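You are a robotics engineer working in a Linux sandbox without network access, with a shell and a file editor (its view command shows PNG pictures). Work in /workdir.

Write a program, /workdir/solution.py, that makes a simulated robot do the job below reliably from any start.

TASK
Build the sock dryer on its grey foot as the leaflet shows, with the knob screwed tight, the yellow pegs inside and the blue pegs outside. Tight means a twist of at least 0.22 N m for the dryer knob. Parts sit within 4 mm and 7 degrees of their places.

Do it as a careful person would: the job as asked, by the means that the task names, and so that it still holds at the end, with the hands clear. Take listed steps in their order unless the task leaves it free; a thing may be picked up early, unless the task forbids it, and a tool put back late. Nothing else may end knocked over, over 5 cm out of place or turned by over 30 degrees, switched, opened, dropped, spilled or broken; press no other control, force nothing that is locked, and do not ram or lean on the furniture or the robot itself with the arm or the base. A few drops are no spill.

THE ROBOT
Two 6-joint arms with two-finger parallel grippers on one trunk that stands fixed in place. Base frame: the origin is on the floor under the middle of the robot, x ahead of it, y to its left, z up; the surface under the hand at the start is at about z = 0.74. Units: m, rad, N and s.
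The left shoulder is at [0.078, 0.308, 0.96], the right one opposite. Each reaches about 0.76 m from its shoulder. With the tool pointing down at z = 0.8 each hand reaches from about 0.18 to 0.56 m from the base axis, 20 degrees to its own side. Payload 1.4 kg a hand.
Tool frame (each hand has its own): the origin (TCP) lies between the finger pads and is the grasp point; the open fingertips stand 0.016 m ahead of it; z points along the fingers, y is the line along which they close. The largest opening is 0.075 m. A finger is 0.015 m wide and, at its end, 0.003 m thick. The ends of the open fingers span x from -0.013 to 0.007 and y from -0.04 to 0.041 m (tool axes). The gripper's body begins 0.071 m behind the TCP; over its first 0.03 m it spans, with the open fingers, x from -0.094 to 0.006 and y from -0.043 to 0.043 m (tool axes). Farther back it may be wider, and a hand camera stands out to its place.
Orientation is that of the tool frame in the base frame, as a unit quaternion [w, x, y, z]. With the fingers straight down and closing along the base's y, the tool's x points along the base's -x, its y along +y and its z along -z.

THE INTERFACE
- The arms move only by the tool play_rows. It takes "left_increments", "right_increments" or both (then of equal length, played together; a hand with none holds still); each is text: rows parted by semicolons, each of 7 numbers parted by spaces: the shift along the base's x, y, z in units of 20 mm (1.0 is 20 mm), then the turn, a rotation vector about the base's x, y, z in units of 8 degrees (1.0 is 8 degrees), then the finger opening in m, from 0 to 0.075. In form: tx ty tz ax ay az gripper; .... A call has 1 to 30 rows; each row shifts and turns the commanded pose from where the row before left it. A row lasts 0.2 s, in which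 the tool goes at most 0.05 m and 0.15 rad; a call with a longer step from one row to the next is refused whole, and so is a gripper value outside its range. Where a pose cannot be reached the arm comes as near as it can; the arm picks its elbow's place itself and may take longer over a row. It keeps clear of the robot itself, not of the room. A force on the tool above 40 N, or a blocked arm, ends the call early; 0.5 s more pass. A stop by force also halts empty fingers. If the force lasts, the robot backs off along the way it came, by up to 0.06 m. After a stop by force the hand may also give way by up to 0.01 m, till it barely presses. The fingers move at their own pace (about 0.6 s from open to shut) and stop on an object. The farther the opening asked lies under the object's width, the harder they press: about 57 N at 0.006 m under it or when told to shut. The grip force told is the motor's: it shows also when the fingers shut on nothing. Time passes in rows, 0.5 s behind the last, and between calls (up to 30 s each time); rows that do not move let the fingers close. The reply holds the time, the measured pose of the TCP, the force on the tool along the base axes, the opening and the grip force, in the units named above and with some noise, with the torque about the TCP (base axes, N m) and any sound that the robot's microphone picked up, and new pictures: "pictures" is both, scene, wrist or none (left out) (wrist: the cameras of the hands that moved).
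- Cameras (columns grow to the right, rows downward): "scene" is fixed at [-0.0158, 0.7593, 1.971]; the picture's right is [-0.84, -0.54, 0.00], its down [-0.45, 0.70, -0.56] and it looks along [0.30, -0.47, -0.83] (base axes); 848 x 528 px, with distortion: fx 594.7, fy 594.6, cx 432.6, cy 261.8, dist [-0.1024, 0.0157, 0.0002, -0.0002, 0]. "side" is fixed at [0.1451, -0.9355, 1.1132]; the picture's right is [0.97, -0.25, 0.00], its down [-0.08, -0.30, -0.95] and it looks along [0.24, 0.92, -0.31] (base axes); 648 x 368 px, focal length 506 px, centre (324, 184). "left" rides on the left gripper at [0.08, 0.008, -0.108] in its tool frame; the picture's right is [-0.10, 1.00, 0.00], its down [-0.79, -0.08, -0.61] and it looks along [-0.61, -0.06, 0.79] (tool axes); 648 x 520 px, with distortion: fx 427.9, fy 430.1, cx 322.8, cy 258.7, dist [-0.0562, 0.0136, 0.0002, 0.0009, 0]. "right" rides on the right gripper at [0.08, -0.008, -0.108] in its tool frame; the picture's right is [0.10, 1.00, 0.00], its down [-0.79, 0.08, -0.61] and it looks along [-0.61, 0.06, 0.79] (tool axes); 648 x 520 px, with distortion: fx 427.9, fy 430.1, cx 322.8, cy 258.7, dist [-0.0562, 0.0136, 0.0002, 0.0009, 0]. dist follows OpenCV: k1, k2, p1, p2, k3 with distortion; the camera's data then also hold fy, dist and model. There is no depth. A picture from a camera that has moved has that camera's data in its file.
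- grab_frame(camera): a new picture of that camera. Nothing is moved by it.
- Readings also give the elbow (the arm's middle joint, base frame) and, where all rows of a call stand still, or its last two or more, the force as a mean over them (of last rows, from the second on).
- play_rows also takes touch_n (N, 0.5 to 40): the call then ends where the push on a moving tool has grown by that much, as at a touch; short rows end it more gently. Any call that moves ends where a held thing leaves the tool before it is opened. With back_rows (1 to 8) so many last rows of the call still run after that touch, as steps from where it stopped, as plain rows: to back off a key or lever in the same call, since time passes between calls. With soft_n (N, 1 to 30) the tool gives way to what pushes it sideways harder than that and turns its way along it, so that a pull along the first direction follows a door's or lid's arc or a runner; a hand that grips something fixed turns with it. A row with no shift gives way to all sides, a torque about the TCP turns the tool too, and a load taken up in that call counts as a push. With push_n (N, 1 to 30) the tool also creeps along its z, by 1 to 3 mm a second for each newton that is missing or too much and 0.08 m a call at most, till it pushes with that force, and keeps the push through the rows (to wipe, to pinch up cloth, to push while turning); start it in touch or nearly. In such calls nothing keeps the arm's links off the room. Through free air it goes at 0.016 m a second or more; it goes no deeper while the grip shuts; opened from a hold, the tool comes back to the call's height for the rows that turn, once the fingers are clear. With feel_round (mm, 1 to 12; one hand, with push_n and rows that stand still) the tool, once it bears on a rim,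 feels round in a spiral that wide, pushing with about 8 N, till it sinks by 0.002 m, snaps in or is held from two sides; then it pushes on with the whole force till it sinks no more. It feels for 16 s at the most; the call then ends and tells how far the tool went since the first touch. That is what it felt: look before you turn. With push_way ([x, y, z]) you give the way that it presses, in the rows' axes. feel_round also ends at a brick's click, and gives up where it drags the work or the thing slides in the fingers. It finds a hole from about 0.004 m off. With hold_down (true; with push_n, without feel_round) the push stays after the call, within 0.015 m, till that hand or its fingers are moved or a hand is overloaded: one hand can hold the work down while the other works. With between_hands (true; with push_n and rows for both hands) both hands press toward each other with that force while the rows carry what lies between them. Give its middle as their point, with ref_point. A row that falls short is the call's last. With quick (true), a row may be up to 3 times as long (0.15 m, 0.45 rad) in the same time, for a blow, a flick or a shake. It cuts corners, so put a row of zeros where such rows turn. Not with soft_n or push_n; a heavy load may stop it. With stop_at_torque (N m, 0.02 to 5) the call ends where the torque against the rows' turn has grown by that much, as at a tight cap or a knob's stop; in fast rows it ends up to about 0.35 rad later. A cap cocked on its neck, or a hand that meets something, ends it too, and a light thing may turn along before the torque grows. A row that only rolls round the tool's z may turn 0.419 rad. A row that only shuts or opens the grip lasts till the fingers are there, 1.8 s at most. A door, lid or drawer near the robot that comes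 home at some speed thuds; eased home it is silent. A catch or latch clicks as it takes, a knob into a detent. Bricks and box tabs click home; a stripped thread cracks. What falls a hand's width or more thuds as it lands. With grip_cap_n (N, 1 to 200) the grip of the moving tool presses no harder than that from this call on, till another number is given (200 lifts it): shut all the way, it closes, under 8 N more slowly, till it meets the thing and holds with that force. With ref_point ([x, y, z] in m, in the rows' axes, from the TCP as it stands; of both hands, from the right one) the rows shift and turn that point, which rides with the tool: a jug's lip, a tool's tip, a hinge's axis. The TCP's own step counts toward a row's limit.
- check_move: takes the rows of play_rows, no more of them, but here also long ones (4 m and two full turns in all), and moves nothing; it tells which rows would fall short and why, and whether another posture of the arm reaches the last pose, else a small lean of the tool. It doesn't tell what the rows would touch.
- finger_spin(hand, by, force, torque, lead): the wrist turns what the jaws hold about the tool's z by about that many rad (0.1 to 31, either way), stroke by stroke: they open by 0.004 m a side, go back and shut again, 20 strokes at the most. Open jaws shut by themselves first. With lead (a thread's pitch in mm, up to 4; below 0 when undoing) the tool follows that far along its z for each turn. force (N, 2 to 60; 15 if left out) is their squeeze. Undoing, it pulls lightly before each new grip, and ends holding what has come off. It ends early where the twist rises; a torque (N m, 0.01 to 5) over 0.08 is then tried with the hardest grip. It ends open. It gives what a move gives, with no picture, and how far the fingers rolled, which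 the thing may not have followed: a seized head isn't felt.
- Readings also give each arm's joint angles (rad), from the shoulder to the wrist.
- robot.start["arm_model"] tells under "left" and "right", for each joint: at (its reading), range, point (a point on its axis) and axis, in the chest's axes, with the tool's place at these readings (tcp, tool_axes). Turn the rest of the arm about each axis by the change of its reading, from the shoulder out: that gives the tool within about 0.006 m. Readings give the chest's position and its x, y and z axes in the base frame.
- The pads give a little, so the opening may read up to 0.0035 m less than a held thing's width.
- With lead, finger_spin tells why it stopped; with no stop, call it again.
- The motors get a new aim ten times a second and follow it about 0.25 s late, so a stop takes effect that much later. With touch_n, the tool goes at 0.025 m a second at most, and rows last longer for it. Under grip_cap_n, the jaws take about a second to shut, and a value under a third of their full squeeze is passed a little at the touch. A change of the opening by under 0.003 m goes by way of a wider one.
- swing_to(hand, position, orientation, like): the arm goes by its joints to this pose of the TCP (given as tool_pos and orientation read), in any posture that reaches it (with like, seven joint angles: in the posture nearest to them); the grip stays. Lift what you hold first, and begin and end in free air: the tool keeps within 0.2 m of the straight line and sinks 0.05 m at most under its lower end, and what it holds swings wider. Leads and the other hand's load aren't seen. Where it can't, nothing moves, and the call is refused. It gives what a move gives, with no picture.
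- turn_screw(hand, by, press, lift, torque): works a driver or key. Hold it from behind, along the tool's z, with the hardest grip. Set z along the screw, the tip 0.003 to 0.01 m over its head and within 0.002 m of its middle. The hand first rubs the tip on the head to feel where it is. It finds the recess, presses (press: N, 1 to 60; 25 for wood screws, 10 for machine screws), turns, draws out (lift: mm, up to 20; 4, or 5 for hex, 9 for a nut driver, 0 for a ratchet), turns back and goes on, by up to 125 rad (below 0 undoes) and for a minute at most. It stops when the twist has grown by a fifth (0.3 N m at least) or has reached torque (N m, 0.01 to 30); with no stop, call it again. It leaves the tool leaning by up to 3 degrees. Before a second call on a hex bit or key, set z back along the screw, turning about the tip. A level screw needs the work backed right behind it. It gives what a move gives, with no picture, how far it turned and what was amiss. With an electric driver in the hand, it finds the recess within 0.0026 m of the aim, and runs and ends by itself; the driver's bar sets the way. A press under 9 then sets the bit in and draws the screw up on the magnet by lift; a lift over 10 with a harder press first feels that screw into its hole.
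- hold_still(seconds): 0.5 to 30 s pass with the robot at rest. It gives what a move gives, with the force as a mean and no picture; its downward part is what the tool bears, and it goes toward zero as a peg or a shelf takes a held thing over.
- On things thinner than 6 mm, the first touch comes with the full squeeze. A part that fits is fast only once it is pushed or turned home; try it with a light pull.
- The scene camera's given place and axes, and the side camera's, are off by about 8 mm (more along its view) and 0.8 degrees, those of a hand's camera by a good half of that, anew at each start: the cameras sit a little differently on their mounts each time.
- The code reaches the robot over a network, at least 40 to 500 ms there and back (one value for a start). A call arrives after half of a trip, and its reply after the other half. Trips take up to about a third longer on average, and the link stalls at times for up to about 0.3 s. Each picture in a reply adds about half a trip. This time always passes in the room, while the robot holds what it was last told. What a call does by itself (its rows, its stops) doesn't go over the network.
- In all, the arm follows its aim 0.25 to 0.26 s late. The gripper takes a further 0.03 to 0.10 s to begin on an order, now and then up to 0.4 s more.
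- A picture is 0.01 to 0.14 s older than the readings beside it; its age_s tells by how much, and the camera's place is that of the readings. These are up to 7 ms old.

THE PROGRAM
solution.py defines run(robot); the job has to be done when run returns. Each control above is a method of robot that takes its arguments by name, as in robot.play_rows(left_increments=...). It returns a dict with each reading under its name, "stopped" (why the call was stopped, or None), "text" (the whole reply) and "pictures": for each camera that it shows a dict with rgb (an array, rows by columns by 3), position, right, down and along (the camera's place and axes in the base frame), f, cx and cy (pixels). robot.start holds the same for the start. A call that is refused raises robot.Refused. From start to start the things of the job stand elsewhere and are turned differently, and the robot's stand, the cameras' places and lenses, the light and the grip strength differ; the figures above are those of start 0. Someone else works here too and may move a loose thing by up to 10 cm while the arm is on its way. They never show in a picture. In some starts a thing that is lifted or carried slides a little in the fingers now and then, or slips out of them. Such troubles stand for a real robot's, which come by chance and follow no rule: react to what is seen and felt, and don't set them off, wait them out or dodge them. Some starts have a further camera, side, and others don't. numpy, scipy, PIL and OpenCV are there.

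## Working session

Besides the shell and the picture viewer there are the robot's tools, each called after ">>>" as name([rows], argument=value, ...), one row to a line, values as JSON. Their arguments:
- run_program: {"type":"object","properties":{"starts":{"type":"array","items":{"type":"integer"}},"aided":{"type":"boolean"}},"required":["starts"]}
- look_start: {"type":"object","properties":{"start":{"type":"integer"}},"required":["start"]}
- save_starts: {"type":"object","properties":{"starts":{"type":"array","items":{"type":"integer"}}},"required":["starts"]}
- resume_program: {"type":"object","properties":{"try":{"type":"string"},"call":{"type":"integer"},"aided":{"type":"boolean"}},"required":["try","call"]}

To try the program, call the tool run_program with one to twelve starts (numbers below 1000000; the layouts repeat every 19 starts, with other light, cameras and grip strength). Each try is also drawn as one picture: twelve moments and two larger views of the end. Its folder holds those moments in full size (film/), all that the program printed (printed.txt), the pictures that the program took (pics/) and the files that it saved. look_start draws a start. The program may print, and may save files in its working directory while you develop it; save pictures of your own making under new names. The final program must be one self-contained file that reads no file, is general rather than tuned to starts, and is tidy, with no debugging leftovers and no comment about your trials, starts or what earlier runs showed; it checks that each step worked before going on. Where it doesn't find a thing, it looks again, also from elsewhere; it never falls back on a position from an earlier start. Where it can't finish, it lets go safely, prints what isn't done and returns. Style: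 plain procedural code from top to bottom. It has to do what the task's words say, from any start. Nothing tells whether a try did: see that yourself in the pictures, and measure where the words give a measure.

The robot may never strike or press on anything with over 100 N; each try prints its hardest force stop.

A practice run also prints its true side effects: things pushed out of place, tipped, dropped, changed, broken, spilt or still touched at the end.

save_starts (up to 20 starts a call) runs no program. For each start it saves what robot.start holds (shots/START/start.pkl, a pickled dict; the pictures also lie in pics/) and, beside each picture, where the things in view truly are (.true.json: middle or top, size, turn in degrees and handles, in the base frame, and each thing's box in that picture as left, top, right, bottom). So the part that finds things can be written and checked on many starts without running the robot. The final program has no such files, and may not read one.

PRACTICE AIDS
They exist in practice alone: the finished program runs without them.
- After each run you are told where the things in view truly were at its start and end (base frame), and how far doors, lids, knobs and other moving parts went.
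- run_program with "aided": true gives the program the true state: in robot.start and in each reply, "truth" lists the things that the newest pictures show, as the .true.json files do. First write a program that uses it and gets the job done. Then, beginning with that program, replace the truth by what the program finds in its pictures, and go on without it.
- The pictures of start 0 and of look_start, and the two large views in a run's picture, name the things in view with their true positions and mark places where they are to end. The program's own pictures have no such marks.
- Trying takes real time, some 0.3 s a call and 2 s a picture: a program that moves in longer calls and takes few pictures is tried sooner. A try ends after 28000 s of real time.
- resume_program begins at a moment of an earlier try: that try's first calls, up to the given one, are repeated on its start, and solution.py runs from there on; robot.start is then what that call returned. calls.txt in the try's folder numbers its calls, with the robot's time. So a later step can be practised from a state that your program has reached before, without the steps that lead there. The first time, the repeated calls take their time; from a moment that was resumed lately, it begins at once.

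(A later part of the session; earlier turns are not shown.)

```bash
cd /workdir && cat src/10_geom.py src/15_models.py
```

```text
"""Builds the sock dryer: dish, post, hub, arms, knob, yellow pegs, blue pegs.

Parts are found with the hand cameras by fitting edge models to the pictures.
Poses are 4x4 matrices in the base frame, in metres; the part drawings are in millimetres.
"""
import itertools

import cv2
import numpy as np
from scipy.sparse.csgraph import dijkstra
from scipy.spatial import ConvexHull

cv2.setNumThreads(1)

TABLE = 0.74
MM = 0.001
DEG = np.pi / 180
UP = np.array([0, 0, 1.0])
EYE = np.eye(4)


class Trouble(Exception):
    """A step did not work out; the caller may try it another way."""


# ---------------------------------------------------------------- poses

def norm(v):
    return np.linalg.norm(v, axis=-1)


def unit(v):
    v = np.asarray(v, float)
    return v / np.maximum(norm(v), 1e-12)[..., None]


def shift(x, y=None, z=None):
    p = np.asarray(x, float) if y is None else np.stack(np.broadcast_arrays(x, y, z), -1)
    T = np.zeros(p.shape[:-1] + (4, 4)) + EYE
    T[..., :3, 3] = p
    return T


def turn(axis, angle):
    T = np.zeros(np.shape(angle) + (4, 4)) + EYE
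    i, j = (axis + 1) % 3, (axis + 2) % 3
    T[..., i, i] = T[..., j, j] = np.cos(angle)
    T[..., j, i] = np.sin(angle)
    T[..., i, j] = -np.sin(angle)
    return T


def frame(x_axis, y_axis, z_axis, origin):
    T = np.eye(4)
    T[:3] = np.array([x_axis, y_axis, z_axis, origin]).T
    return T


def inv(T):
    out = np.zeros(T.shape) + EYE
    out[..., :3, :3] = np.swapaxes(T[..., :3, :3], -1, -2)
    out[..., :3, 3:] = -out[..., :3, :3] @ T[..., :3, 3:]
    return out


def carry(T, points):
    """Points given in the frame T, in T's parent frame."""
    points = np.asarray(points, float)
    origin = T[..., None, :3, 3] if points.ndim > 1 else T[..., :3, 3]
    return points @ np.swapaxes(T[..., :3, :3], -1, -2) + origin


def delta(x):
    """The pose with the shift x[:3] and the rotation vector x[3:]."""
    T = np.eye(4)
    T[:3, :3] = cv2.Rodrigues(np.array(x[3:6], float))[0]
    T[:3, 3] = x[:3]
    return T


def twist(T):
    """The reverse of delta."""
    R = T[:3, :3]
    v = 0.5 * np.array([R[2, 1] - R[1, 2], R[0, 2] - R[2, 0], R[1, 0] - R[0, 1]])
    sine, cosine = norm(v), 0.5 * (np.trace(R) - 1)
    if cosine < -0.9:
        return np.r_[T[:3, 3], cv2.Rodrigues(np.ascontiguousarray(R))[0].ravel()]
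    return np.r_[T[:3, 3], v * (np.arctan2(sine, cosine) / sine if sine > 1e-9 else 1)]


def blend(A, B, share):
    """The pose that lies this share of the way from A to B."""
    return A @ delta(share * twist(inv(A) @ B))


def heading(T):
    return np.arctan2(T[1, 0], T[0, 0])


def wrap(angle, period=2 * np.pi):
    return (angle + period / 2) % period - period / 2


def pointing(position, yaw, lean):
    """A tool pose with the fingers down, leaning toward the direction yaw."""
    return shift(position) @ turn(2, yaw) @ turn(1, np.pi - np.asarray(lean))


# ---------------------------------------------------------------- the robot's arms

SIDE = {'left': 1, 'right': -1}
OTHER = {'left': 'right', 'right': 'left'}
LOWEST = np.array([-2.583, -1.536, 0.035, -1.536, 0.035, -2.059])
HIGHEST = np.array([3.019, 2.059, 3.054, 1.536, 3.107, 2.059])
WRIST_TO_TCP = shift(0.0444, 0, 0.1661)


def shoulder(hand):
    return np.array([0.06, 0.3 * SIDE[hand], 0.96])


def links(hand, q):
    """Frames of the upper arm, forearm, wrist link and tool at the joint angles q."""
    s = SIDE[hand]
    upper = shift(shoulder(hand)) @ turn(2, -s * q[..., 0]) @ shift([0.02, 0, 0]) @ turn(1, q[..., 1])
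    fore = upper @ shift([0, 0, 0.264]) @ turn(1, q[..., 2])
    wrist = fore @ shift([-0.06, 0, 0.245]) @ turn(1, q[..., 3])
    tool = wrist @ shift([0, 0, 0.0741]) @ turn(0, -s * (q[..., 4] - np.pi / 2)) @ turn(2, -s * q[..., 5])
    return upper, fore, wrist, tool @ WRIST_TO_TCP


def joints(hand, T):
    """Joint angles for the tool poses T; NaN where the arm is too short."""
    s = SIDE[hand]
    w = carry(T, -WRIST_TO_TCP[:3, 3]) - shoulder(hand)
    swing = np.arctan2(w[..., 1], w[..., 0])
    L = turn(2, -swing) @ T
    pitch = np.arctan2(L[..., 0, 2], L[..., 2, 2]) % (2 * np.pi)
    tilt = -np.arcsin(np.clip(L[..., 1, 2], -1, 1))
    M = turn(0, -tilt) @ turn(1, -pitch) @ L
    u = np.hypot(w[..., 0], w[..., 1]) - 0.02 - 0.0741 * np.sin(pitch)
    v = w[..., 2] - 0.0741 * np.cos(pitch)
    a, b = 0.264, np.hypot(0.245, 0.06)
    cosine = (u * u + v * v - a * a - b * b) / (2 * a * b)
    bend = np.arccos(np.where(np.abs(cosine) < 1, cosine, np.nan))
    q2 = np.arctan2(u, v) - np.arctan2(b * np.sin(bend), a + b * cosine)
    q3 = bend + np.arctan2(0.06, 0.245)
    roll = np.arctan2(M[..., 1, 0], M[..., 0, 0])
    return np.stack([-s * swing, q2, q3, pitch - q2 - q3, np.pi / 2 - s * tilt, -s * roll], -1)


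def slack(q):
    """How far the joints are from their limits and from a stretched or folded arm, in rad."""
    room = np.minimum(q - LOWEST, HIGHEST - q).min(-1)
    room = np.minimum(room, np.minimum(0.5 * (q[..., 2] - 0.55), 1.3 - np.abs(q[..., 4] - np.pi / 2)))
    return np.nan_to_num(room, nan=-9)


# ---------------------------------------------------------------- drawings of the parts (mm)
# An edge row holds: point, direction, the normals of its two faces, rounding radius, type, colour.

CONVEX, ROUND, CONCAVE = 0, 1, 2
TEAL, PLAIN, YELLOW, BLUE, WOOD, PURPLE = range(6)
CORNERS = np.array([[1, 1], [-1, 1], [-1, -1], [1, -1.0]])
FACES = np.array([[0, 1, 0], [-1, 0, 0], [0, -1, 0], [1, 0, 0.0]])


def line(a, b, face_a, face_b, count, radius=0, kind=CONVEX):
    a, b = np.array(a, float), np.array(b, float)
    margin = min(1 / norm(b - a), 0.2)
    s = margin + (1 - 2 * margin) * (np.arange(count) + 0.5) / count
    return np.c_[a + s[:, None] * (b - a), np.tile([*unit(b - a), *unit(face_a), *unit(face_b), radius, kind], (count, 1))]


def circle(r, z, face_a, face_b, count, radius=0, kind=CONVEX):
    """The faces are given as (outward, upward)."""
    angle = (np.arange(count) + 0.5) * 2 * np.pi / count
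    out = np.c_[np.cos(angle), np.sin(angle), 0 * angle]
    return np.c_[out * r + UP * z, np.cross(UP, out), unit(out * face_a[0] + UP * face_a[1]),
                 unit(out * face_b[0] + UP * face_b[1]), np.tile([radius, kind], (count, 1))]


def flanks(r, z0, z1, count):
    return np.vstack([line(UP * z0, UP * z1, [s, 0, 0], [s, 0, 0], count, r, ROUND) for s in (1, -1)])


def rectangle(middle, hx, hy, z):
    return np.c_[CORNERS * [hx, hy] + middle, [z] * 4]


def hole(middle, hx, hy, z, up=1, count=5):
    c = rectangle(middle, hx, hy, z)
    return np.vstack([line(c[i], c[(i + 1) % 4], UP * up, -FACES[i], count) for i in range(4)])


def column(levels, counts, bottom=0, top=0, radius=0):
    """Rectangular sections (hx, hy, z) from the bottom up; bottom and top give the points on each end edge."""
    rings = [rectangle((0, 0), hx - radius, hy - radius, z) for hx, hy, z in levels]
    rings[0][:, 2] += radius
    rings[-1][:, 2] -= radius
    faces = [[np.cross(a[(i + 1) % 4] - a[i], b[i] - a[i]) for i in range(4)] for a, b in zip(rings, rings[1:])]
    rows = []
    for i in range(4):
        rows += [line(a[i], b[i], f[i], f[i - 1], n, radius) for a, b, f, n in zip(rings, rings[1:], faces, counts)]
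        rows += [line(rings[k][i], rings[k][(i + 1) % 4], faces[k][i], UP * up, n, radius)
                 for k, up, n in ((0, -1, bottom), (-1, 1, top)) if n]
    return np.vstack(rows)


def hull(points):
    """The bounding planes of a convex solid, in metres."""
    return np.unique(ConvexHull(np.array(points, float)).equations.round(6), axis=0) * [1, 1, 1, MM]


def box(x, y, hx, hy, z0, z1, count):
    edges = column([(hx, hy, z0), (hx, hy, z1)], (3,), count, count)
    edges[:, :2] += x, y
    return edges


def block_corners(block):
    x, y, hx, hy, *levels = block
    angle = np.arange(16) * np.pi / 8
    outline = CORNERS * [hx, hy] + (x, y) if hy > 0 else np.c_[x + hx * np.cos(angle), y + hx * np.sin(angle)]
    return np.array([(*p, z) for p in outline for z in levels])


def make_model(colour, edges, blocks):
    """A block (x, y, hx, hy, z0, z1) is a box; with hy = 0 a drum of radius hx; with hy < 0 a ring with the bore -hy."""
    rows = np.vstack(edges)
    rows[:, [0, 1, 2, 12]] *= MM
    points = np.vstack([block_corners(b) * MM for b in blocks] or [rows[:, :3]])
    middle = (points.min(0) + points.max(0)) / 2
    return dict(edges=np.c_[rows, np.full(len(rows), colour)], solids=[hull(block_corners(b)) for b in blocks if b[3] >= 0],
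                blocks=np.array(blocks, float) * MM, colour=colour, middle=middle, size=norm(points - middle).max())


def joined(model, others):
    """One model made of a model and others, given as (model, pose in the first one's frame)."""
    edges, solids = [model['edges']], list(model['solids'])
    for other, T in others:
        E = other['edges'].copy()
        E[:, :3], E[:, 3:6] = carry(T, E[:, :3]), E[:, 3:6] @ T[:3, :3].T
        flat = E[:, 13] != ROUND
        E[flat, 6:12] = np.c_[E[flat, 6:9] @ T[:3, :3].T, E[flat, 9:12] @ T[:3, :3].T]
        edges.append(E)
        solids += [planes @ inv(T) for planes in other['solids']]
    return dict(model, edges=np.vstack(edges), solids=solids)


def draw_foot():
    return make_model(PLAIN, [circle(66.5, 15, (1, 0), (0, 1), 80, 3.5), circle(17, 52, (1, 0), (0, 1), 36),
                              flanks(17, 18.5, 52, 10), circle(17, 18.5, (1, 0), (0, 1), 24, kind=CONCAVE),
                              circle(70, 0, (1, 0), (0, -1), 50), hole((0, 0), 8.3, 8.3, 52, count=7)],
                      [(0, 0, 68, 0, 0, 18), (0, 0, 17, 0, 18, 52)])


def draw_dish():
    return make_model(TEAL, [circle(118.5, 14, (1, -0.6), (0, 1), 130), circle(106.5, 3.2, (-1, 0.6), (0, 1), 50, kind=CONCAVE),
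                             circle(23.15, 26, (1, 0), (0, 1), 50), circle(17.8, 26, (-1, 0), (0, 1), 40),
                             circle(23.15, 3.2, (1, 0), (0, 1), 30, kind=CONCAVE), flanks(23.15, 3.2, 26, 6)],
                      [(0, 0, 23.1, 0, 3, 26), (0, 0, 118, 0, 0, 3), (0, 0, 118.5, -108, 0, 14)])


def draw_post():
    return make_model(PLAIN, [column([(6, 6, 0), (8, 8, 2), (8, 8, 177)], (1, 45), 3, 5),
                              column([(6, 6, 177), (6, 6, 194), (4.7, 4.7, 196)], (6, 1), top=3), flanks(3.5, 196, 214, 5)],
                      [(0, 0, 8, 8, 2, 177), (0, 0, 6, 6, 177, 195), (0, 0, 3.5, 0, 195, 214)])


def draw_hub():
    pockets = [hole((s * 18.1, 0), 3.9, 4.9, 22, count=4) for s in (1, -1)]
    pockets += [hole((0, s * 18.1), 4.9, 3.9, 22, count=4) for s in (1, -1)]
    return make_model(TEAL, [circle(28, 22, (1, 0), (0, 1), 56), circle(28, 0, (1, 0), (0, -1), 56), flanks(28, 0, 22, 7),
                             hole((0, 0), 6.25, 6.25, 22), hole((0, 0), 6.25, 6.25, 0, -1), *pockets], [(0, 0, 28, 0, 0, 22)])


def draw_arm():
    """The origin is where the tenon leaves the bar; x runs outward along the bar."""
    edges = [column([(1.7, 2.4, -20), (3.6, 4.45, -15.7), (3.6, 4.45, 0)], (2, 6), bottom=2)]
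    for z, up in ((0, -1), (10, 1)):
        edges += [line([-4, s * 9, z], [99, s * 9, z], UP * up, [0, s, 0], 26) for s in (1, -1)]
        edges += [line([x, -6, z], [x, 6, z], UP * up, [s, 0, 0], 5) for x, s in ((-7, -1), (102, 1))]
        edges += [hole((x * 1000, 0), 8.37, 4.91, z, up) for x in SLOTS]
    edges += [line([x, k * 6, 0], [x, k * 6, 10], [s, 0, 0], [0, k, 0], 4, 3) for x, s in ((-4, -1), (99, 1)) for k in (1, -1)]
    return make_model(PLAIN, edges, [(47.5, 0, 53.7, 9, 0, 10), (0, 0, 3.6, 4.45, -19, 0)])


def draw_knob():
    return make_model(TEAL, [circle(20, 0, (1, 0), (0, -1), 44), flanks(20, 0, 10.2, 6), circle(18.7, 13.2, (1, 0), (0.3, 1), 44),
                             circle(18.7, 10.2, (1, 0), (1, 0.5), 30, kind=CONCAVE)],
                      [(0, 0, 19.5, 0, 0, 10), (0, 0, 18.2, 0, 10, 13), (0, 0, 7, 0, 13, 17)])


def draw_peg_head(colour):
    return make_model(colour, [column([(11, 7, 0), (11, 7, 12)], (4,), 6, 6, 2.5)], [(0, 0, 10.3, 6.2, 0.8, 11.2)])


def draw_peg(colour):
    """The origin is in the middle of the head's underside; x runs along the head."""
    edges = [draw_peg_head(colour)['edges'][:, :14] / [MM, MM, MM, *[1] * 9, MM, 1],
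             column([(2.9, 4.5, -52), (5.65, 4.5, -43.3), (7.75, 4.5, -11), (7.75, 4.5, 0)], (5, 14, 4), bottom=6)]
    edges += [line([-4.8, s * 4.5, -11], [4.8, s * 4.5, -11], [0, s, 0], -UP, 6) for s in (1, -1)]
    return make_model(colour, edges, [(0, 0, 10.3, 6.2, 0.8, 11.2), (0, 0, 7.5, 4.4, -14, 1), (0, 0, 5.6, 4.4, -43, -14),
                                      (0, 0, 2.8, 4.4, -52, -43)])


def draw_stand():
    return make_model(WOOD, [box(0, 0, 105, 42, 54.5, 68, 14), box(0, 0, 105, 53, 0, 7.7, 10)],
                      [(0, 0, 105, 42, 0, 68), (0, 0, 105, 53, 0, 7.7)])


def draw_rack():
    rails = [(0, s * 30, 90, 5, 0, 23.5) for s in (1, -1)]
    bars = [(s * 83, 0, 5, 25, 0, 8) for s in (1, -1)]
    return make_model(WOOD, [box(*rail, 14) for rail in rails], rails + bars)


def draw_block():
    return make_model(WOOD, [box(0, 0, 35, 35, 0, 45, 10)], [(0, 0, 35, 35, 0, 45)])


def draw_leaflet():
    """The origin is in the middle of its lower edge; it leans back along x."""
    edges = [line([0, -213, 2], [0, 213, 2], [-1, 0, 0.55], -UP, 60)]
    edges += [line([0, s * 213, 2], [82, s * 213, 150], [-1, 0, 0.55], [0, s, 0], 25) for s in (1, -1)]
    steps = ((-3, 0, 40), (18, 40, 90), (45, 90, 160), (83, 160, 280))
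    return make_model(PLAIN, edges, [((x + 175) / 2, 0, (175 - x) / 2, 216, z0, z1) for x, z0, z1 in steps])


def draw_fingers(width):
    """The outline of the fingers as their own camera sees it."""
    outline = [(6.16, 24.68, -53.31), (5.94, 7.43, -11.63), (5.73, 2.6, 16.13), (5.21, 0, 15.59),
               (-5.13, 0, 15.62), (-17.66, 0, 1.51), (-45.11, 1.85, -29)]
    edges = []
    for s in (1, -1):
        points = [(x, s * (width / MM / 2 + t), z) for x, t, z in outline]
        edges += [line(a, b, [1, 0, 0], [1, 0, 0], n) for a, b, n in zip(points, points[1:], (20, 14, 3, 5, 10, 10))]
    return make_model(PLAIN, edges, [])


def gripper_solids(width):
    return [s - np.c_[np.zeros((len(s), 3)), s[:, 1] * side * width / 2] for s, side in zip(GRIPPER, (1, -1, 0))]


FINGER = [(5.7, 0, 16), (5.7, 2.6, 16), (-5.1, 0, 16), (-5.1, 2.6, 16), (6.2, 0, -56), (6.2, 26, -56), (-68, 0, -56), (-68, 26, -56)]
GRIPPER = [hull(np.array(FINGER) * [1, s, 1]) for s in (1, -1)] + [hull(list(itertools.product((-94, 10), (-68, 68), (-55, -90))))]
SLOTS = (0.0441, 0.0841)
STAND_PLACES = [shift([x, y, 0.068]) for y in (-0.024, 0.024) for x in (-0.069, -0.023, 0.023, 0.069)]
STAND_PEGS = ['yellow', 'yellow', 'blue', 'blue', 'blue', 'blue', 'yellow', 'yellow']
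POST_IN_BLOCK = shift(UP * 0.008)
MODELS = dict(foot=draw_foot(), dish=draw_dish(), post=draw_post(), hub=draw_hub(), arm=draw_arm(), knob=draw_knob(),
              yellow=draw_peg(YELLOW), blue=draw_peg(BLUE), stand=draw_stand(), rack=draw_rack(), block=draw_block(),
              leaflet=draw_leaflet())
HEADS = dict(yellow=draw_peg_head(YELLOW), blue=draw_peg_head(BLUE))
```

```bash
cd /workdir && cat src/20_move.py
```

```text
# ---------------------------------------------------------------- moving the hands

OPEN = 0.075
PLAY = 0.0032
STICTION = np.array([4.5e-3 + PLAY, 9e-3, 8e-3, 7e-3, 7e-3, 6.5e-3])
STIFFNESS = np.array([80, 80, 80, 10, 10, 10.0])
MID_POSTURE = np.array([0.3, 0.3, 1.7, 1.1, 1.57, 0])
# joint zeros, joint gains, joint terms that only turn the tool, tool shift and turn, base shift and turn
ERROR_SIZES = np.repeat([0.015, 0.012, 0.02, 0.002, 0.02, 0.002, 0.01], [6, 6, 6, 3, 3, 3, 3])
CAMERA_MOUNT = {'left': delta([0.0797, 0.0078, -0.1070, -0.4966, -0.5471, 1.6008]),
                'right': delta([0.0799, -0.0076, -0.1077, -0.5338, -0.4835, 1.4153])}

STATE = {}   # the robot and its last reply
HANDS = {}   # for each hand: readings, last command, calibration, what it holds
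PARTS = {}   # for each thing on the table: kind, pose, what it rests on


def read_pose(reply, hand):
    w, *v = reply[hand + '_orientation']
    return delta(np.r_[reply[hand + '_tool_pos'], 2 * np.arctan2(norm(v), w) * unit(v)])


def tool_at(hand, q, errors=None):
    """Where the tool truly is when the joints read q. ERROR_SIZES lists the terms."""
    e = HANDS[hand]['errors'] if errors is None else errors
    q = q + e[:6] + e[6:12] * (q - MID_POSTURE)
    T, turned = links(hand, np.array([q, q + e[12:18]]))[3]
    base = delta(e[24:30])
    T[..., :3, :3] = base[:3, :3] @ turned[..., :3, :3]
    T[..., :3, 3] += base[:3, 3]
    return T @ delta(e[18:24])


def joints_for(hand, T, rounds=3):
    """What the joints read when the tool truly is at T."""
    read = T @ inv(tool(hand)) @ links(hand, HANDS[hand]['q'])[3]
    for _ in range(rounds - 1):
        read = read @ inv(tool_at(hand, joints(hand, read))) @ T
    return joints(hand, read)


def tool(hand):
    return tool_at(hand, HANDS[hand]['q'])


def take_reading(hand, read):
    """The first joint has play: the arm follows its motor only once that is taken up."""
    H = HANDS[hand]
    H['motors'] = read
    H['q'] = np.r_[np.clip(H['turned_at'], read[0] - PLAY, read[0] + PLAY), read[1:]]
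    H['turned_at'] = H['q'][0]
    if H['holds']:
        PARTS[H['holds']]['T'] = tool(hand) @ H['grasp']


def take_reply(reply):
    STATE['reply'] = reply
    for hand, H in HANDS.items():
        read = joints(hand, read_pose(reply, hand))
        take_reading(hand, read if np.isfinite(read).all() else np.delete(reply[hand + '_joint angles'], 2))
        H['width'] = reply[hand + '_gripper_width']


def set_up(robot):
    PARTS.clear()
    STATE.clear()
    STATE.update(robot=robot, sightings=[], random=np.random.default_rng(1))
    for hand in SIDE:
        HANDS[hand] = dict(sent=read_pose(robot.start, hand), sag=np.array([1, -2.5, -2.5, 0, 1, 1]) * 1e-3,
                           turned_at=robot.start[hand + '_joint angles'][0], errors=np.zeros(len(ERROR_SIZES)),
                           mount=CAMERA_MOUNT[hand], opening=OPEN, holds=None)
    take_reply(robot.start)


def commands(hand, path, idle):
    """Poses to command so that the sticky joints follow the path, and each joint's last direction."""
    H = HANDS[hand]
    lead = np.zeros(6) if idle else (joints(hand, H['sent']) - H['q'] - H['sag']) / STICTION
    lead = np.clip(np.nan_to_num(lead), -1, 1)
    aims = []
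    for before, q in zip([H['q'], *path], path):
        lead = np.clip(lead + (q - before) / 1e-3, -1, 1)
        aims.append(q + H['sag'] + STICTION * lead)
    return links(hand, np.clip(aims, LOWEST + 0.005, HIGHEST - 0.005))[3], lead


def rows_between(poses, openings):
    steps = [np.r_[b[:3, 3] - a[:3, 3], twist(b @ inv(a))[3:]] for a, b in zip(poses, poses[1:])]
    return np.c_[np.array(steps) / np.repeat([0.02, 8 * DEG], 3), openings]


def send(poses, **options):
    """Plays the commanded poses of one or both hands; returns why the robot stopped, or None."""
    tables = {h: rows_between([HANDS[h]['sent'], *P], [HANDS[h]['opening']] * len(P)) for h, P in poses.items()}
    size = np.max([np.maximum(norm(t[:, :3]) / 2.4, norm(t[:, 3:6]) / 1.05) for t in tables.values()], 0)
    pieces = size.astype(int) + 1
    for t in tables.values():
        t[:, :6] /= pieces[:, None]
    tables = {h: np.repeat(t, pieces, 0) for h, t in tables.items()}
    for first in range(0, pieces.sum(), 30):
        rows = {h + '_increments': ';'.join(' '.join('%.5f' % v for v in row) for row in t[first:first + 30])
                for h, t in tables.items()}
        reply = STATE['robot'].play_rows(pictures='none', **rows, **options)
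        take_reply(reply)
        for hand, t in tables.items():
            H = HANDS[hand]
            for row in t[first:first + 30]:
                H['sent'] = shift(H['sent'][:3, 3] + 0.02 * row[:3]) @ delta(np.r_[0, 0, 0, 8 * DEG * row[3:6]]) @ shift(-H['sent'][:3, 3]) @ H['sent']
            if reply['stopped']:
                H['sent'] = read_pose(reply, hand)
        for hand, H in HANDS.items():
            if has_slipped(hand):
                raise Trouble('the %s slipped out of the %s hand' % (H['holds'], hand))
        if reply['stopped']:
            return reply['stopped']
    return None


def has_slipped(hand):
    H = HANDS[hand]
    return H['holds'] and H['opening'] == 0 and H['width'] < H['held_width'] - 0.005


def follow(paths, free=True, **options):
    """Follows joint paths, one row a point. In free air it learns how far the joints sag."""
    count = max(len(path) for path in paths.values())
    plans = {h: commands(h, [*path, *[path[-1]] * (count - len(path))], False) for h, path in paths.items()}
    for hand, path in paths.items():
        swing = np.r_[HANDS[hand]['q'][0], np.array(path)[:, 0]]
        moving = np.nonzero(np.abs(np.diff(swing)) > 1e-6)[0]
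        turns = np.nonzero(np.diff(np.sign(np.diff(swing)[moving])))[0]
        HANDS[hand]['turned_at'] = swing[moving[turns[-1] + 1] if len(turns) else 0]
    stopped = send({h: plan[0] for h, plan in plans.items()}, **options)
    if free and not stopped:
        for hand, (_, lead) in plans.items():
            miss = np.clip(paths[hand][-1] - HANDS[hand]['q'], -0.015, 0.015)
            HANDS[hand]['sag'] = np.clip(HANDS[hand]['sag'] + 0.5 * miss * (np.abs(lead) > 0.9), -0.035, 0.035)
    return stopped


def paced(hand, corners, step=0.035):
    """A joint path through the corners, in rows that start and end gently."""
    corners = np.array(corners)
    fine = np.vstack([np.linspace(a, b, 8, endpoint=False) for a, b in zip(corners, corners[1:])] + [corners[-1]])
    moves = rows_between(links(hand, fine)[3], np.zeros(len(fine) - 1))
    cost = np.max([norm(moves[:, :3]) * 0.02 / step, norm(moves[:, 3:6]) * 1.15,
                   np.abs(np.diff(fine, axis=0)).max(1) / 0.16], 0)
    clock = np.r_[0, np.cumsum(cost + 1e-9)]
    rows = int(clock[-1]) + 3
    speed = np.minimum(np.minimum(np.arange(rows) + 1, 0.6 * (rows - np.arange(rows))), 2.0)
    times = np.cumsum(speed) / speed.sum() * clock[-1]
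    return np.array([np.interp(times, clock, fine[:, j]) for j in range(6)]).T


def straight(hand, goal, start=None, step=0.01):
    """Joint angles along the straight line to the goal."""
    start = tool(hand) if start is None else start
    way = twist(inv(start) @ goal)
    count = int(max(norm(way[:3]) / step, norm(way[3:]) / 0.08)) + 1
    return joints_for(hand, np.array([start @ delta(way * s) for s in np.linspace(0, 1, count + 1)]))


def slide_to(hand, goal, step=0.012, free=True):
    """Moves the tool along a straight line."""
    path = straight(hand, goal)
    if slack(path[1:]).min() < -0.02:
        raise Trouble('out of reach')
    return follow({hand: paced(hand, path, step)}, free)


def settle(hand, goal, within=0.7 * MM, tip=(0, 0, 0), tries=4):
    """Nudges the tool till the point tip (tool frame) is where the goal puts it."""
    for _ in range(tries):
        now = tool(hand)
        if norm(carry(now, tip) - carry(goal, tip)) < within and norm(twist(inv(now) @ goal)[3:]) < 0.6 * DEG:
            return
        path = straight(hand, goal, step=0.004)[1:]
        if slack(path).min() < -0.02:
            raise Trouble('out of reach')
        if follow({hand: [*path, path[-1]]}):
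            return


def lead_for(hand, force, point):
    """How far the aims must lead the soft joints for the tool to push at that point with this force."""
    T = tool_at(hand, HANDS[hand]['q'] + np.vstack([np.zeros(6), np.eye(6) * 1e-5]))
    moves = carry(T[1:] @ inv(T[0]), point) - point
    return moves @ force / 1e-5 / STIFFNESS


def relax(hand, opening=None):
    """Takes the arm's push off whatever it touches; then sets the fingers, if an opening is given."""
    rest = commands(hand, [HANDS[hand]['q']], True)[0]
    send({hand: rest})
    if opening is not None:
        fingers(hand, opening)


def fingers(hand, opening, **options):
    HANDS[hand]['opening'] = float(np.clip(opening, 0, OPEN))
    send({hand: [HANDS[hand]['sent']]}, **options)
```

```bash
cd /workdir && cat src/30_vision.py src/35_calibrate.py
```

```text
# ---------------------------------------------------------------- fitting drawings to pictures

VAGUE = np.diag(np.repeat([0.05, 0.5], 3) ** -2)


def ramp(value, low, high):
    return np.clip((value - low) / (high - low), 0, 1)


def chroma(rgb, blur):
    g = np.log(cv2.GaussianBlur(rgb.astype(np.float32), (0, 0), blur) + 4)
    return g[..., 0] - g[..., 1], g[..., 2] - g[..., 1]


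def layers(pic):
    """The picture's tones (times 50) and how much each pixel has of each colour (0 to 255)."""
    if 'layers' not in pic:
        g = np.sqrt(pic['rgb'].astype(np.float32) / 255 + 0.01) * 100
        tones = g @ np.array([[1 / 3, 1.5, 0.75], [1 / 3, -1.5, 0.75], [1 / 3, 0, -1.5]], np.float32)
        a, b = (c - np.float32(t) for c, t in zip(chroma(pic['rgb'], 0.9), HANDS[pic['hand']]['table_colour']))
        yellow = ramp(-b, 0.5, 0.75) * ramp(a, 0, 0.1)
        colours = [ramp(-a, 0.12, 0.3) * ramp(b, 0.26, 0.19),
                   ramp(a + b, 0.05, 0.12) * ramp(np.abs(a - 0.08), 0.16, 0.1) * ramp(np.abs(b - 0.13), 0.19, 0.14),
                   yellow, ramp(b, 0.25, 0.4) * ramp(-a, 0, 0.12), ramp(a, 0.15, 0.24) * ramp(-b, 0.05, 0.15) * (1 - yellow),
                   ramp(a, 0.1, 0.2) * ramp(b, 0.3, 0.45)]
        pic['layers'] = (cv2.GaussianBlur(tones, (0, 0), 0.6) * 50).astype(np.int16), (np.array(colours) * 255).astype(np.uint8)
    return pic['layers']


def project(pic, X):
    """Pixels of the points X, given in the camera's frame."""
    x, y = (X[..., k] / np.maximum(X[..., 2], 1e-4) for k in (0, 1))
    k1, k2, p1, p2 = pic.get('dist', np.zeros(5))[:4]
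    r2 = np.minimum(x * x + y * y, 2.0)
    s = 1 + k1 * r2 + k2 * r2 * r2
    return np.stack([pic['f'] * (x * s + 2 * p1 * x * y + p2 * (r2 + 2 * x * x)) + pic['cx'],
                     pic.get('fy', pic['f']) * (y * s + p1 * (r2 + 2 * y * y) + 2 * p2 * x * y) + pic['cy']], -1)


def sight_line(pic, uv):
    K = np.array([[pic['f'], 0, pic['cx']], [0, pic.get('fy', pic['f']), pic['cy']], [0, 0, 1.0]])
    xy = cv2.undistortPoints(np.array([[uv]], float), K, np.array(pic.get('dist', np.zeros(5)), float))
    return np.r_[xy.ravel(), 1]


def in_picture(pic, X, uv, border=3):
    height, width = pic['rgb'].shape[:2]
    return (X[..., 2] > 0.02) & (uv > border).all(-1) & (uv < [width - 1 - border, height - 1 - border]).all(-1)


def hidden(eye, X, solids, grow=-0.0003):
    """Which of the points X have one of the solids between them and the eye."""
    ray = X - eye
    out = np.zeros(len(X), bool)
    for planes in solids:
        speed = ray @ planes[:, :3].T
        speed[np.abs(speed) < 1e-12] = 1e-12
        t = -(planes[:, :3] @ eye + planes[:, 3] - grow) / speed
        enter, leave = np.where(speed < 0, t, 0).max(1), np.where(speed > 0, t, 9).min(1)
        out |= (enter < leave) & (enter < 1 - 0.001 / norm(ray)) & (leave > 0)
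    return out


def covered(pic, X, covers):
    """Which points (base frame) are behind one of the covers: (solids, pose, margin)."""
    out = np.zeros(len(X), bool)
    for solids, T, grow in covers:
        back = inv(T)
        out[~out] = hidden(carry(back, pic['T'][:3, 3]), carry(back, X[~out]), solids, grow)
    return out


def outline(pic, model, T, covers):
    """The model's visible edge points: rows, points (part frame), pixels, outward normals, whether a crease."""
    E = model['edges']
    along, A, B, radius, kind = E[:, 3:6], E[:, 6:9], E[:, 9:12], E[:, 12:13], E[:, 13]
    view = inv(pic['T']) @ T
    eye = inv(view)[:3, 3]
    v = unit(eye - E[:, :3])
    a, b, end_on = (A * v).sum(1), (B * v).sum(1), (along * v).sum(1)
    out = unit(np.cross(along, v))
    out *= np.where(kind == ROUND, A[:, 0], np.sign((out * (A + B)).sum(1)))[:, None]
    toward = unit(v - along * end_on[:, None])
    s = np.clip(radius / np.maximum(((eye - E[:, :3]) * toward).sum(1), 1e-4)[:, None], 0, 0.9)
    crease = (a > 0) & (b > 0) & (kind != ROUND)
    X = E[:, :3] + radius * np.where(crease[:, None], unit(A + B), out * np.sqrt(1 - s * s) + toward * s)
    uv = project(pic, carry(view, X))
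    facing = (kind == ROUND) | (np.where(kind == CONCAVE, np.minimum(a, b), np.maximum(a, b)) > 0.12)
    rows = np.nonzero(facing & (np.abs(end_on) < 0.97) & in_picture(pic, carry(view, X), uv))[0]
    rows = rows[~hidden(eye, X[rows], model['solids'])]
    rows = rows[~covered(pic, carry(T, X[rows]), covers)]
    X, uv = X[rows], uv[rows]
    tangent, outward = (project(pic, carry(view, X + 1e-4 * d[rows])) - uv for d in (along, out))
    normal = unit(tangent[:, ::-1] * [1, -1])
    normal *= np.where((outward * normal).sum(1) < 0, -1, 1)[:, None]
    return rows, X, uv, normal, crease[rows]


def colour_at(pic, colour, uv):
    maps = layers(pic)[1]
    u, v = (np.clip(uv[..., k].round().astype(int), 0, maps.shape[2 - k] - 1) for k in (0, 1))
    return maps[colour, v, u] / 255


def nearest_edges(pic, uv, normal, colour, crease, span):
    """For each point: the offset of the likeliest edge along its normal, and how far to trust it."""
    s = np.arange(-span - 1.5, span + 1.6, 0.5)
    track = uv[:, None] + s[None, :, None] * normal[:, None]
    tones = 0
    for k in (-1.5, 0, 1.5):
        at = (track + k * (normal[:, ::-1] * [1, -1])[:, None]).astype(np.float32)
        tones = tones + cv2.remap(layers(pic)[0], at[..., 0], at[..., 1], cv2.INTER_LINEAR, borderMode=cv2.BORDER_REPLICATE) / 150
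    slope = norm(tones[:, 2:] - tones[:, :-2])
    inside, outside = (colour_at(pic, colour[:, None], track[:, 2:-2] + k * normal[:, None]) for k in (-2.2, 2.2))
    liking = (0.3 + 0.7 * inside) * (1 - 0.4 * outside * ~crease[:, None])
    peak = (slope[:, 1:-1] >= slope[:, 2:]) & (slope[:, 1:-1] > slope[:, :-2])
    merit = peak * np.sqrt(np.minimum(slope[:, 1:-1], 12)) * liking * np.exp(-0.5 * (s[2:-2] / (0.6 * span)) ** 2)
    k, r = merit.argmax(1), np.arange(len(uv))
    before, top, after = slope[r, k], slope[r, k + 1], slope[r, k + 2]
    offset = s[k + 2] + np.clip(0.25 * (before - after) / np.minimum(before - 2 * top + after, -1e-6), -0.5, 0.5)
    return offset, ramp(top, 0.5, 2.5) * (merit.max(1) > 0), inside[r, k]


def fit(pic, model, guess, axes, doubt, covers, start=None, spans=(6, 4, 3, 2, 2)):
    """Refines a pose. doubt: how far the guess may be off along and about the axes of the frame 'axes'."""
    to_camera, from_part = inv(pic['T']) @ axes, inv(axes) @ guess
    x = np.zeros(6) if start is None else twist(inv(axes) @ start @ inv(from_part))
    prior = np.diag(np.asarray(doubt, float) ** -2)
    for span in spans:
        rows, X, uv, normal, crease = outline(pic, model, axes @ delta(x) @ from_part, covers)
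        if len(rows) < 12:
            return dict(T=guess, score=0, count=0, shown=0)
        offset, trust, inside = nearest_edges(pic, uv, normal, model['edges'][rows, 14].astype(int), crease, span)
        J = np.array([((project(pic, carry(to_camera @ delta(x + e) @ from_part, X)) - uv) * normal).sum(1) / 1e-6
                      for e in np.eye(6) * 1e-6]).T
        share, step = np.where(crease, 0.35, 1.0), np.zeros(6)
        for power in (1, 1, 2, 2):
            weight = 0.5 * trust * share * (0.4 + 0.6 * inside) / (1 + ((J @ step - offset) / (0.25 * span)) ** 2) ** power
            H = J.T @ (J * weight[:, None])
            step = np.linalg.solve(H + prior, J.T @ (weight * offset) - prior @ x)
        x = x + step
    good = ramp(np.abs(J @ step - offset), 1.3, 0.6) * ramp(trust, 0, 0.4) * share
    unbiased = x + np.linalg.solve(H + VAGUE, J.T @ (weight * (offset - J @ step)))
    return dict(T=axes @ delta(x) @ from_part, score=(good * (0.3 + 0.7 * ramp(inside, 0, 0.5))).sum() / share.sum(),
                count=good.sum(), shown=len(rows), strain=np.sqrt(x @ prior @ x), axes=axes, spread=np.linalg.inv(H + prior),
                unbiased=axes @ delta(unbiased) @ from_part, information=H + VAGUE)


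def scan(pic, model, poses, reach, covers):
    """Slides each pose over the picture by up to reach pixels; gives (match, pose), the best first."""
    drawn = [(T, outline(pic, model, T, covers)) for T in poses]
    drawn = [(T, o) for T, o in drawn if len(o[0]) >= 12]
    if not drawn:
        return []
    tones, colours = layers(pic)
    pixels = np.vstack([o[2] for _, o in drawn])
    corner = pixels.min(0).astype(int) - 5 - reach
    size = pixels.max(0).astype(int) + 6 + reach - corner
    used = np.unique(model['edges'][:, 14]).astype(int)
    move = np.c_[np.eye(2), -corner].astype(np.float32)
    patch = cv2.warpAffine(tones, move, tuple(size), borderMode=cv2.BORDER_REPLICATE).astype(np.float32) / 50
    patch = cv2.GaussianBlur(patch, (0, 0), 0.8)
    gx, gy = cv2.Sobel(patch, -1, 1, 0, scale=1 / 8), cv2.Sobel(patch, -1, 0, 1, scale=1 / 8)
    power = (gx * gx + gy * gy).sum(2)
    gain = 1 / ((np.sqrt(power) + 1e-3) * (np.sqrt(power) + 1.5))
    tint = cv2.warpAffine(colours[used].max(0), move, tuple(size)).astype(np.float32) / 255
    field = cv2.GaussianBlur(np.dstack([(gx * gx - gy * gy).sum(2) * gain, 2 * (gx * gy).sum(2) * gain, tint]), (0, 0), 1.0)
    found = []
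    for T, (_, X, uv, normal, crease) in drawn:
        stencil = np.zeros((*(size - 2 * reach)[::-1], 3), np.float32)
        share = np.where(crease, 0.35, 1.0)
        for layer, side, value in ((0, 0, normal[:, 0] ** 2 - normal[:, 1] ** 2), (1, 0, 2 * normal.prod(1)),
                                   (2, -2.5, 0.5), (2, 3, -0.25 * ~crease)):
            u, v = (uv + side * normal - corner - reach).round().astype(int).T
            np.add.at(stencil[..., layer], (v, u), value * share / (share.sum() + 15))
        _, match, _, at = cv2.minMaxLoc(cv2.matchTemplate(field, stencil, cv2.TM_CCORR))
        middle = carry(inv(pic['T']) @ T, X.mean(0))
        moved = sight_line(pic, project(pic, middle) + at - reach) * middle[2]
        found.append((match, shift(pic['T'][:3, :3] @ (moved - middle)) @ T))
    return sorted(found, key=lambda f: -f[0])


def take_picture(hand, pic=None):
    """A new picture of the hand's camera, with the camera's pose as well as it is known."""
    pic = dict(pic or STATE['robot'].grab_frame(camera=hand)['pictures'][hand], hand=hand)
    read = delta(twist(frame(pic['right'], pic['down'], pic['along'], pic['position']))) @ inv(CAMERA_MOUNT[hand])
    take_reading(hand, joints(hand, read))
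    pic.update(q=HANDS[hand]['q'], width=HANDS[hand]['width'], other_tool=tool(OTHER[hand]), other_width=HANDS[OTHER[hand]]['width'])
    return place_camera(pic)


def place_camera(pic):
    pic['tool'] = tool_at(pic['hand'], pic['q'])
    pic['T'] = pic['tool'] @ HANDS[pic['hand']]['mount']
    return pic


def in_view(pic, points, covers):
    """Pixels of the points (base frame), and which of them are in view."""
    X = carry(inv(pic['T']), points)
    uv = project(pic, X)
    seen = in_picture(pic, X, uv) & (norm(X) < 0.62)
    seen[seen] = ~covered(pic, points[seen], covers)
    return uv, seen


def own_covers(pic, margin=0.6 * MM):
    return [(gripper_solids(pic['width']), pic['tool'], margin), (TRUNK_SOLIDS, EYE, 0.005)]


def learn_table_colour(hand, pictures):
    """Colours are judged against the bare table's."""
    grid = np.mgrid[0.2:0.62:0.01, -0.55:0.55:0.01, TABLE:TABLE + 0.5].reshape(3, -1).T
    samples = []
    for pic in pictures:
        uv, seen = in_view(pic, grid, own_covers(pic, 2 * MM))
        u, v = uv[seen].astype(int).T
        samples.append(np.stack([c[v, u] for c in chroma(pic['rgb'], 1.5)], -1))
    samples = np.vstack(samples)
    colour = max(samples[::25], key=lambda s: (norm(samples - s) < 0.04).sum())
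    HANDS[hand]['table_colour'] = np.median(samples[norm(samples - colour) < 0.06], axis=0)


def learn_mount(hand, pictures):
    """Finds from the fingers' outline how the camera sits on the gripper."""
    fits = []
    for pic in pictures:
        model = draw_fingers(pic['width'])
        _, start = scan(pic, model, [pic['tool'] @ shift(UP * z) for z in np.arange(-16, 17, 2) * MM], 40, [])[0]
        found = fit(pic, model, pic['tool'], pic['T'], [0.006] * 3 + [0.005] * 3, [], start)
        fits.append((found['score'], twist(inv(found['T']) @ pic['T'])))
    fits.sort(key=lambda f: -f[0])
    HANDS[hand]['mount'] = delta(np.median([f[1] for f in fits[:3]], axis=0))


TRUNK = (-30, 0, 192, 437, 840, 863)
TRUNK_SOLIDS = [hull(block_corners(TRUNK))]


# ---------------------------------------------------------------- calibrating the arms on things at rest
# Each thing at rest has a mark. All sightings of all marks give the arms' errors and the marks' poses together.

ON_TABLE = np.array([0.05, 0.05, 0.0003, 0.003, 0.003, 0.5])
SIGHTING_NOISE = np.diag(np.repeat([0.0005, 0.003], 3) ** 2)


def middle_of(part):
    return carry(part['T'], part['model']['middle'])


def error_about(point, T, reference):
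    """Shift and turn (base axes, about the point) that take the reference pose to T."""
    return twist(shift(-point) @ T @ inv(reference) @ shift(point))


def set_pose(name, T):
    """Moves a thing together with all that rests on it."""
    change = T @ inv(PARTS[name]['T'])
    PARTS[name]['T'] = T
    for other, part in PARTS.items():
        if part['on'] == name:
            set_pose(other, change @ part['T'])


def new_mark(name, doubt=ON_TABLE):
    part = PARTS[name]
    part['mark'] = dict(T=part['T'], first=part['T'], middle=middle_of(part), doubt=doubt)


def sensitivity(hand, q, point):
    """How a point that rides with the tool shifts and turns with each of the arm's errors."""
    errors, T = HANDS[hand]['errors'], tool_at(hand, q)
    return np.array([error_about(point, tool_at(hand, q, errors + e), T) for e in np.diag(ERROR_SIZES) * 1e-3]).T / 1e-3


def add_sighting(pic, mark, found):
    STATE['sightings'].append(dict(
        hand=pic['hand'], q=pic['q'], seen=inv(pic['tool']) @ found['unbiased'], mark=mark,
        weight=np.linalg.inv(np.linalg.inv(found['information']) + SIGHTING_NOISE),
        slope=sensitivity(pic['hand'], pic['q'], mark['middle'])))


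def error_prior(hand):
    """Errors count in units of their usual size; together they leave the TCP near its reading."""
    if 'prior' not in HANDS[hand]:
        places = [(0.3, 0.3, 0.8), (0.5, 0.3, 0.8), (0.35, 0.05, 0.8), (0.3, 0.1, 1.0), (0.3, 0.4, 0.95)]
        postures = [joints(hand, pointing(np.multiply(p, [1, SIDE[hand], 1]), 0, 0.1)) for p in places]
        slopes = np.vstack([sensitivity(hand, q, tool_at(hand, q)[:3, 3])[:3] for q in postures]) / 0.007
        HANDS[hand]['prior'] = np.eye(len(ERROR_SIZES)) + slopes.T @ slopes
    return HANDS[hand]['prior']


def calibrate(rounds=2):
    """Robust least squares over all sightings."""
    marks = list({id(s['mark']): s['mark'] for s in STATE['sightings']}.values())
    n = len(ERROR_SIZES)
    columns = {'left': np.arange(n), 'right': np.arange(n, 2 * n)}
    columns.update({id(mark): 2 * n + 6 * k + np.arange(6) for k, mark in enumerate(marks)})
    for _ in range(rounds):
        H, g = np.zeros((2 * n + 6 * len(marks),) * 2), np.zeros(2 * n + 6 * len(marks))
        terms = [(columns[h], np.eye(n), error_prior(h), HANDS[h]['errors'] / ERROR_SIZES) for h in SIDE]
        terms += [(columns[id(m)], np.eye(6), np.diag(m['doubt'] ** -2), error_about(m['middle'], m['T'], m['first']))
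                  for m in marks]
        for hand in SIDE:
            own = [s for s in STATE['sightings'] if s['hand'] == hand]
            for s, T in zip(own, tool_at(hand, np.reshape([s['q'] for s in own], (-1, 6)))):
                miss = error_about(s['mark']['middle'], T @ s['seen'], s['mark']['T'])
                s['miss'] = np.sqrt(miss @ s['weight'] @ miss)
                terms.append((np.r_[columns[hand], columns[id(s['mark'])]], np.c_[s['slope'], -np.eye(6)],
                              s['weight'] / (1 + (s['miss'] / 4) ** 2), miss))
        for at, J, weight, miss in terms:
            H[np.ix_(at, at)] += J.T @ weight @ J
            g[at] -= J.T @ weight @ miss
        step = np.linalg.solve(H, g)
        for hand in SIDE:
            HANDS[hand]['errors'] = HANDS[hand]['errors'] + step[columns[hand]] * ERROR_SIZES
        for m in marks:
            m['T'] = shift(m['middle']) @ delta(step[columns[id(m)]]) @ shift(-m['middle']) @ m['T']
    for name, part in PARTS.items():
        if part['mark']:
            set_pose(name, part['mark']['T'])
    for hand, H in HANDS.items():
        take_reading(hand, H['motors'])
```

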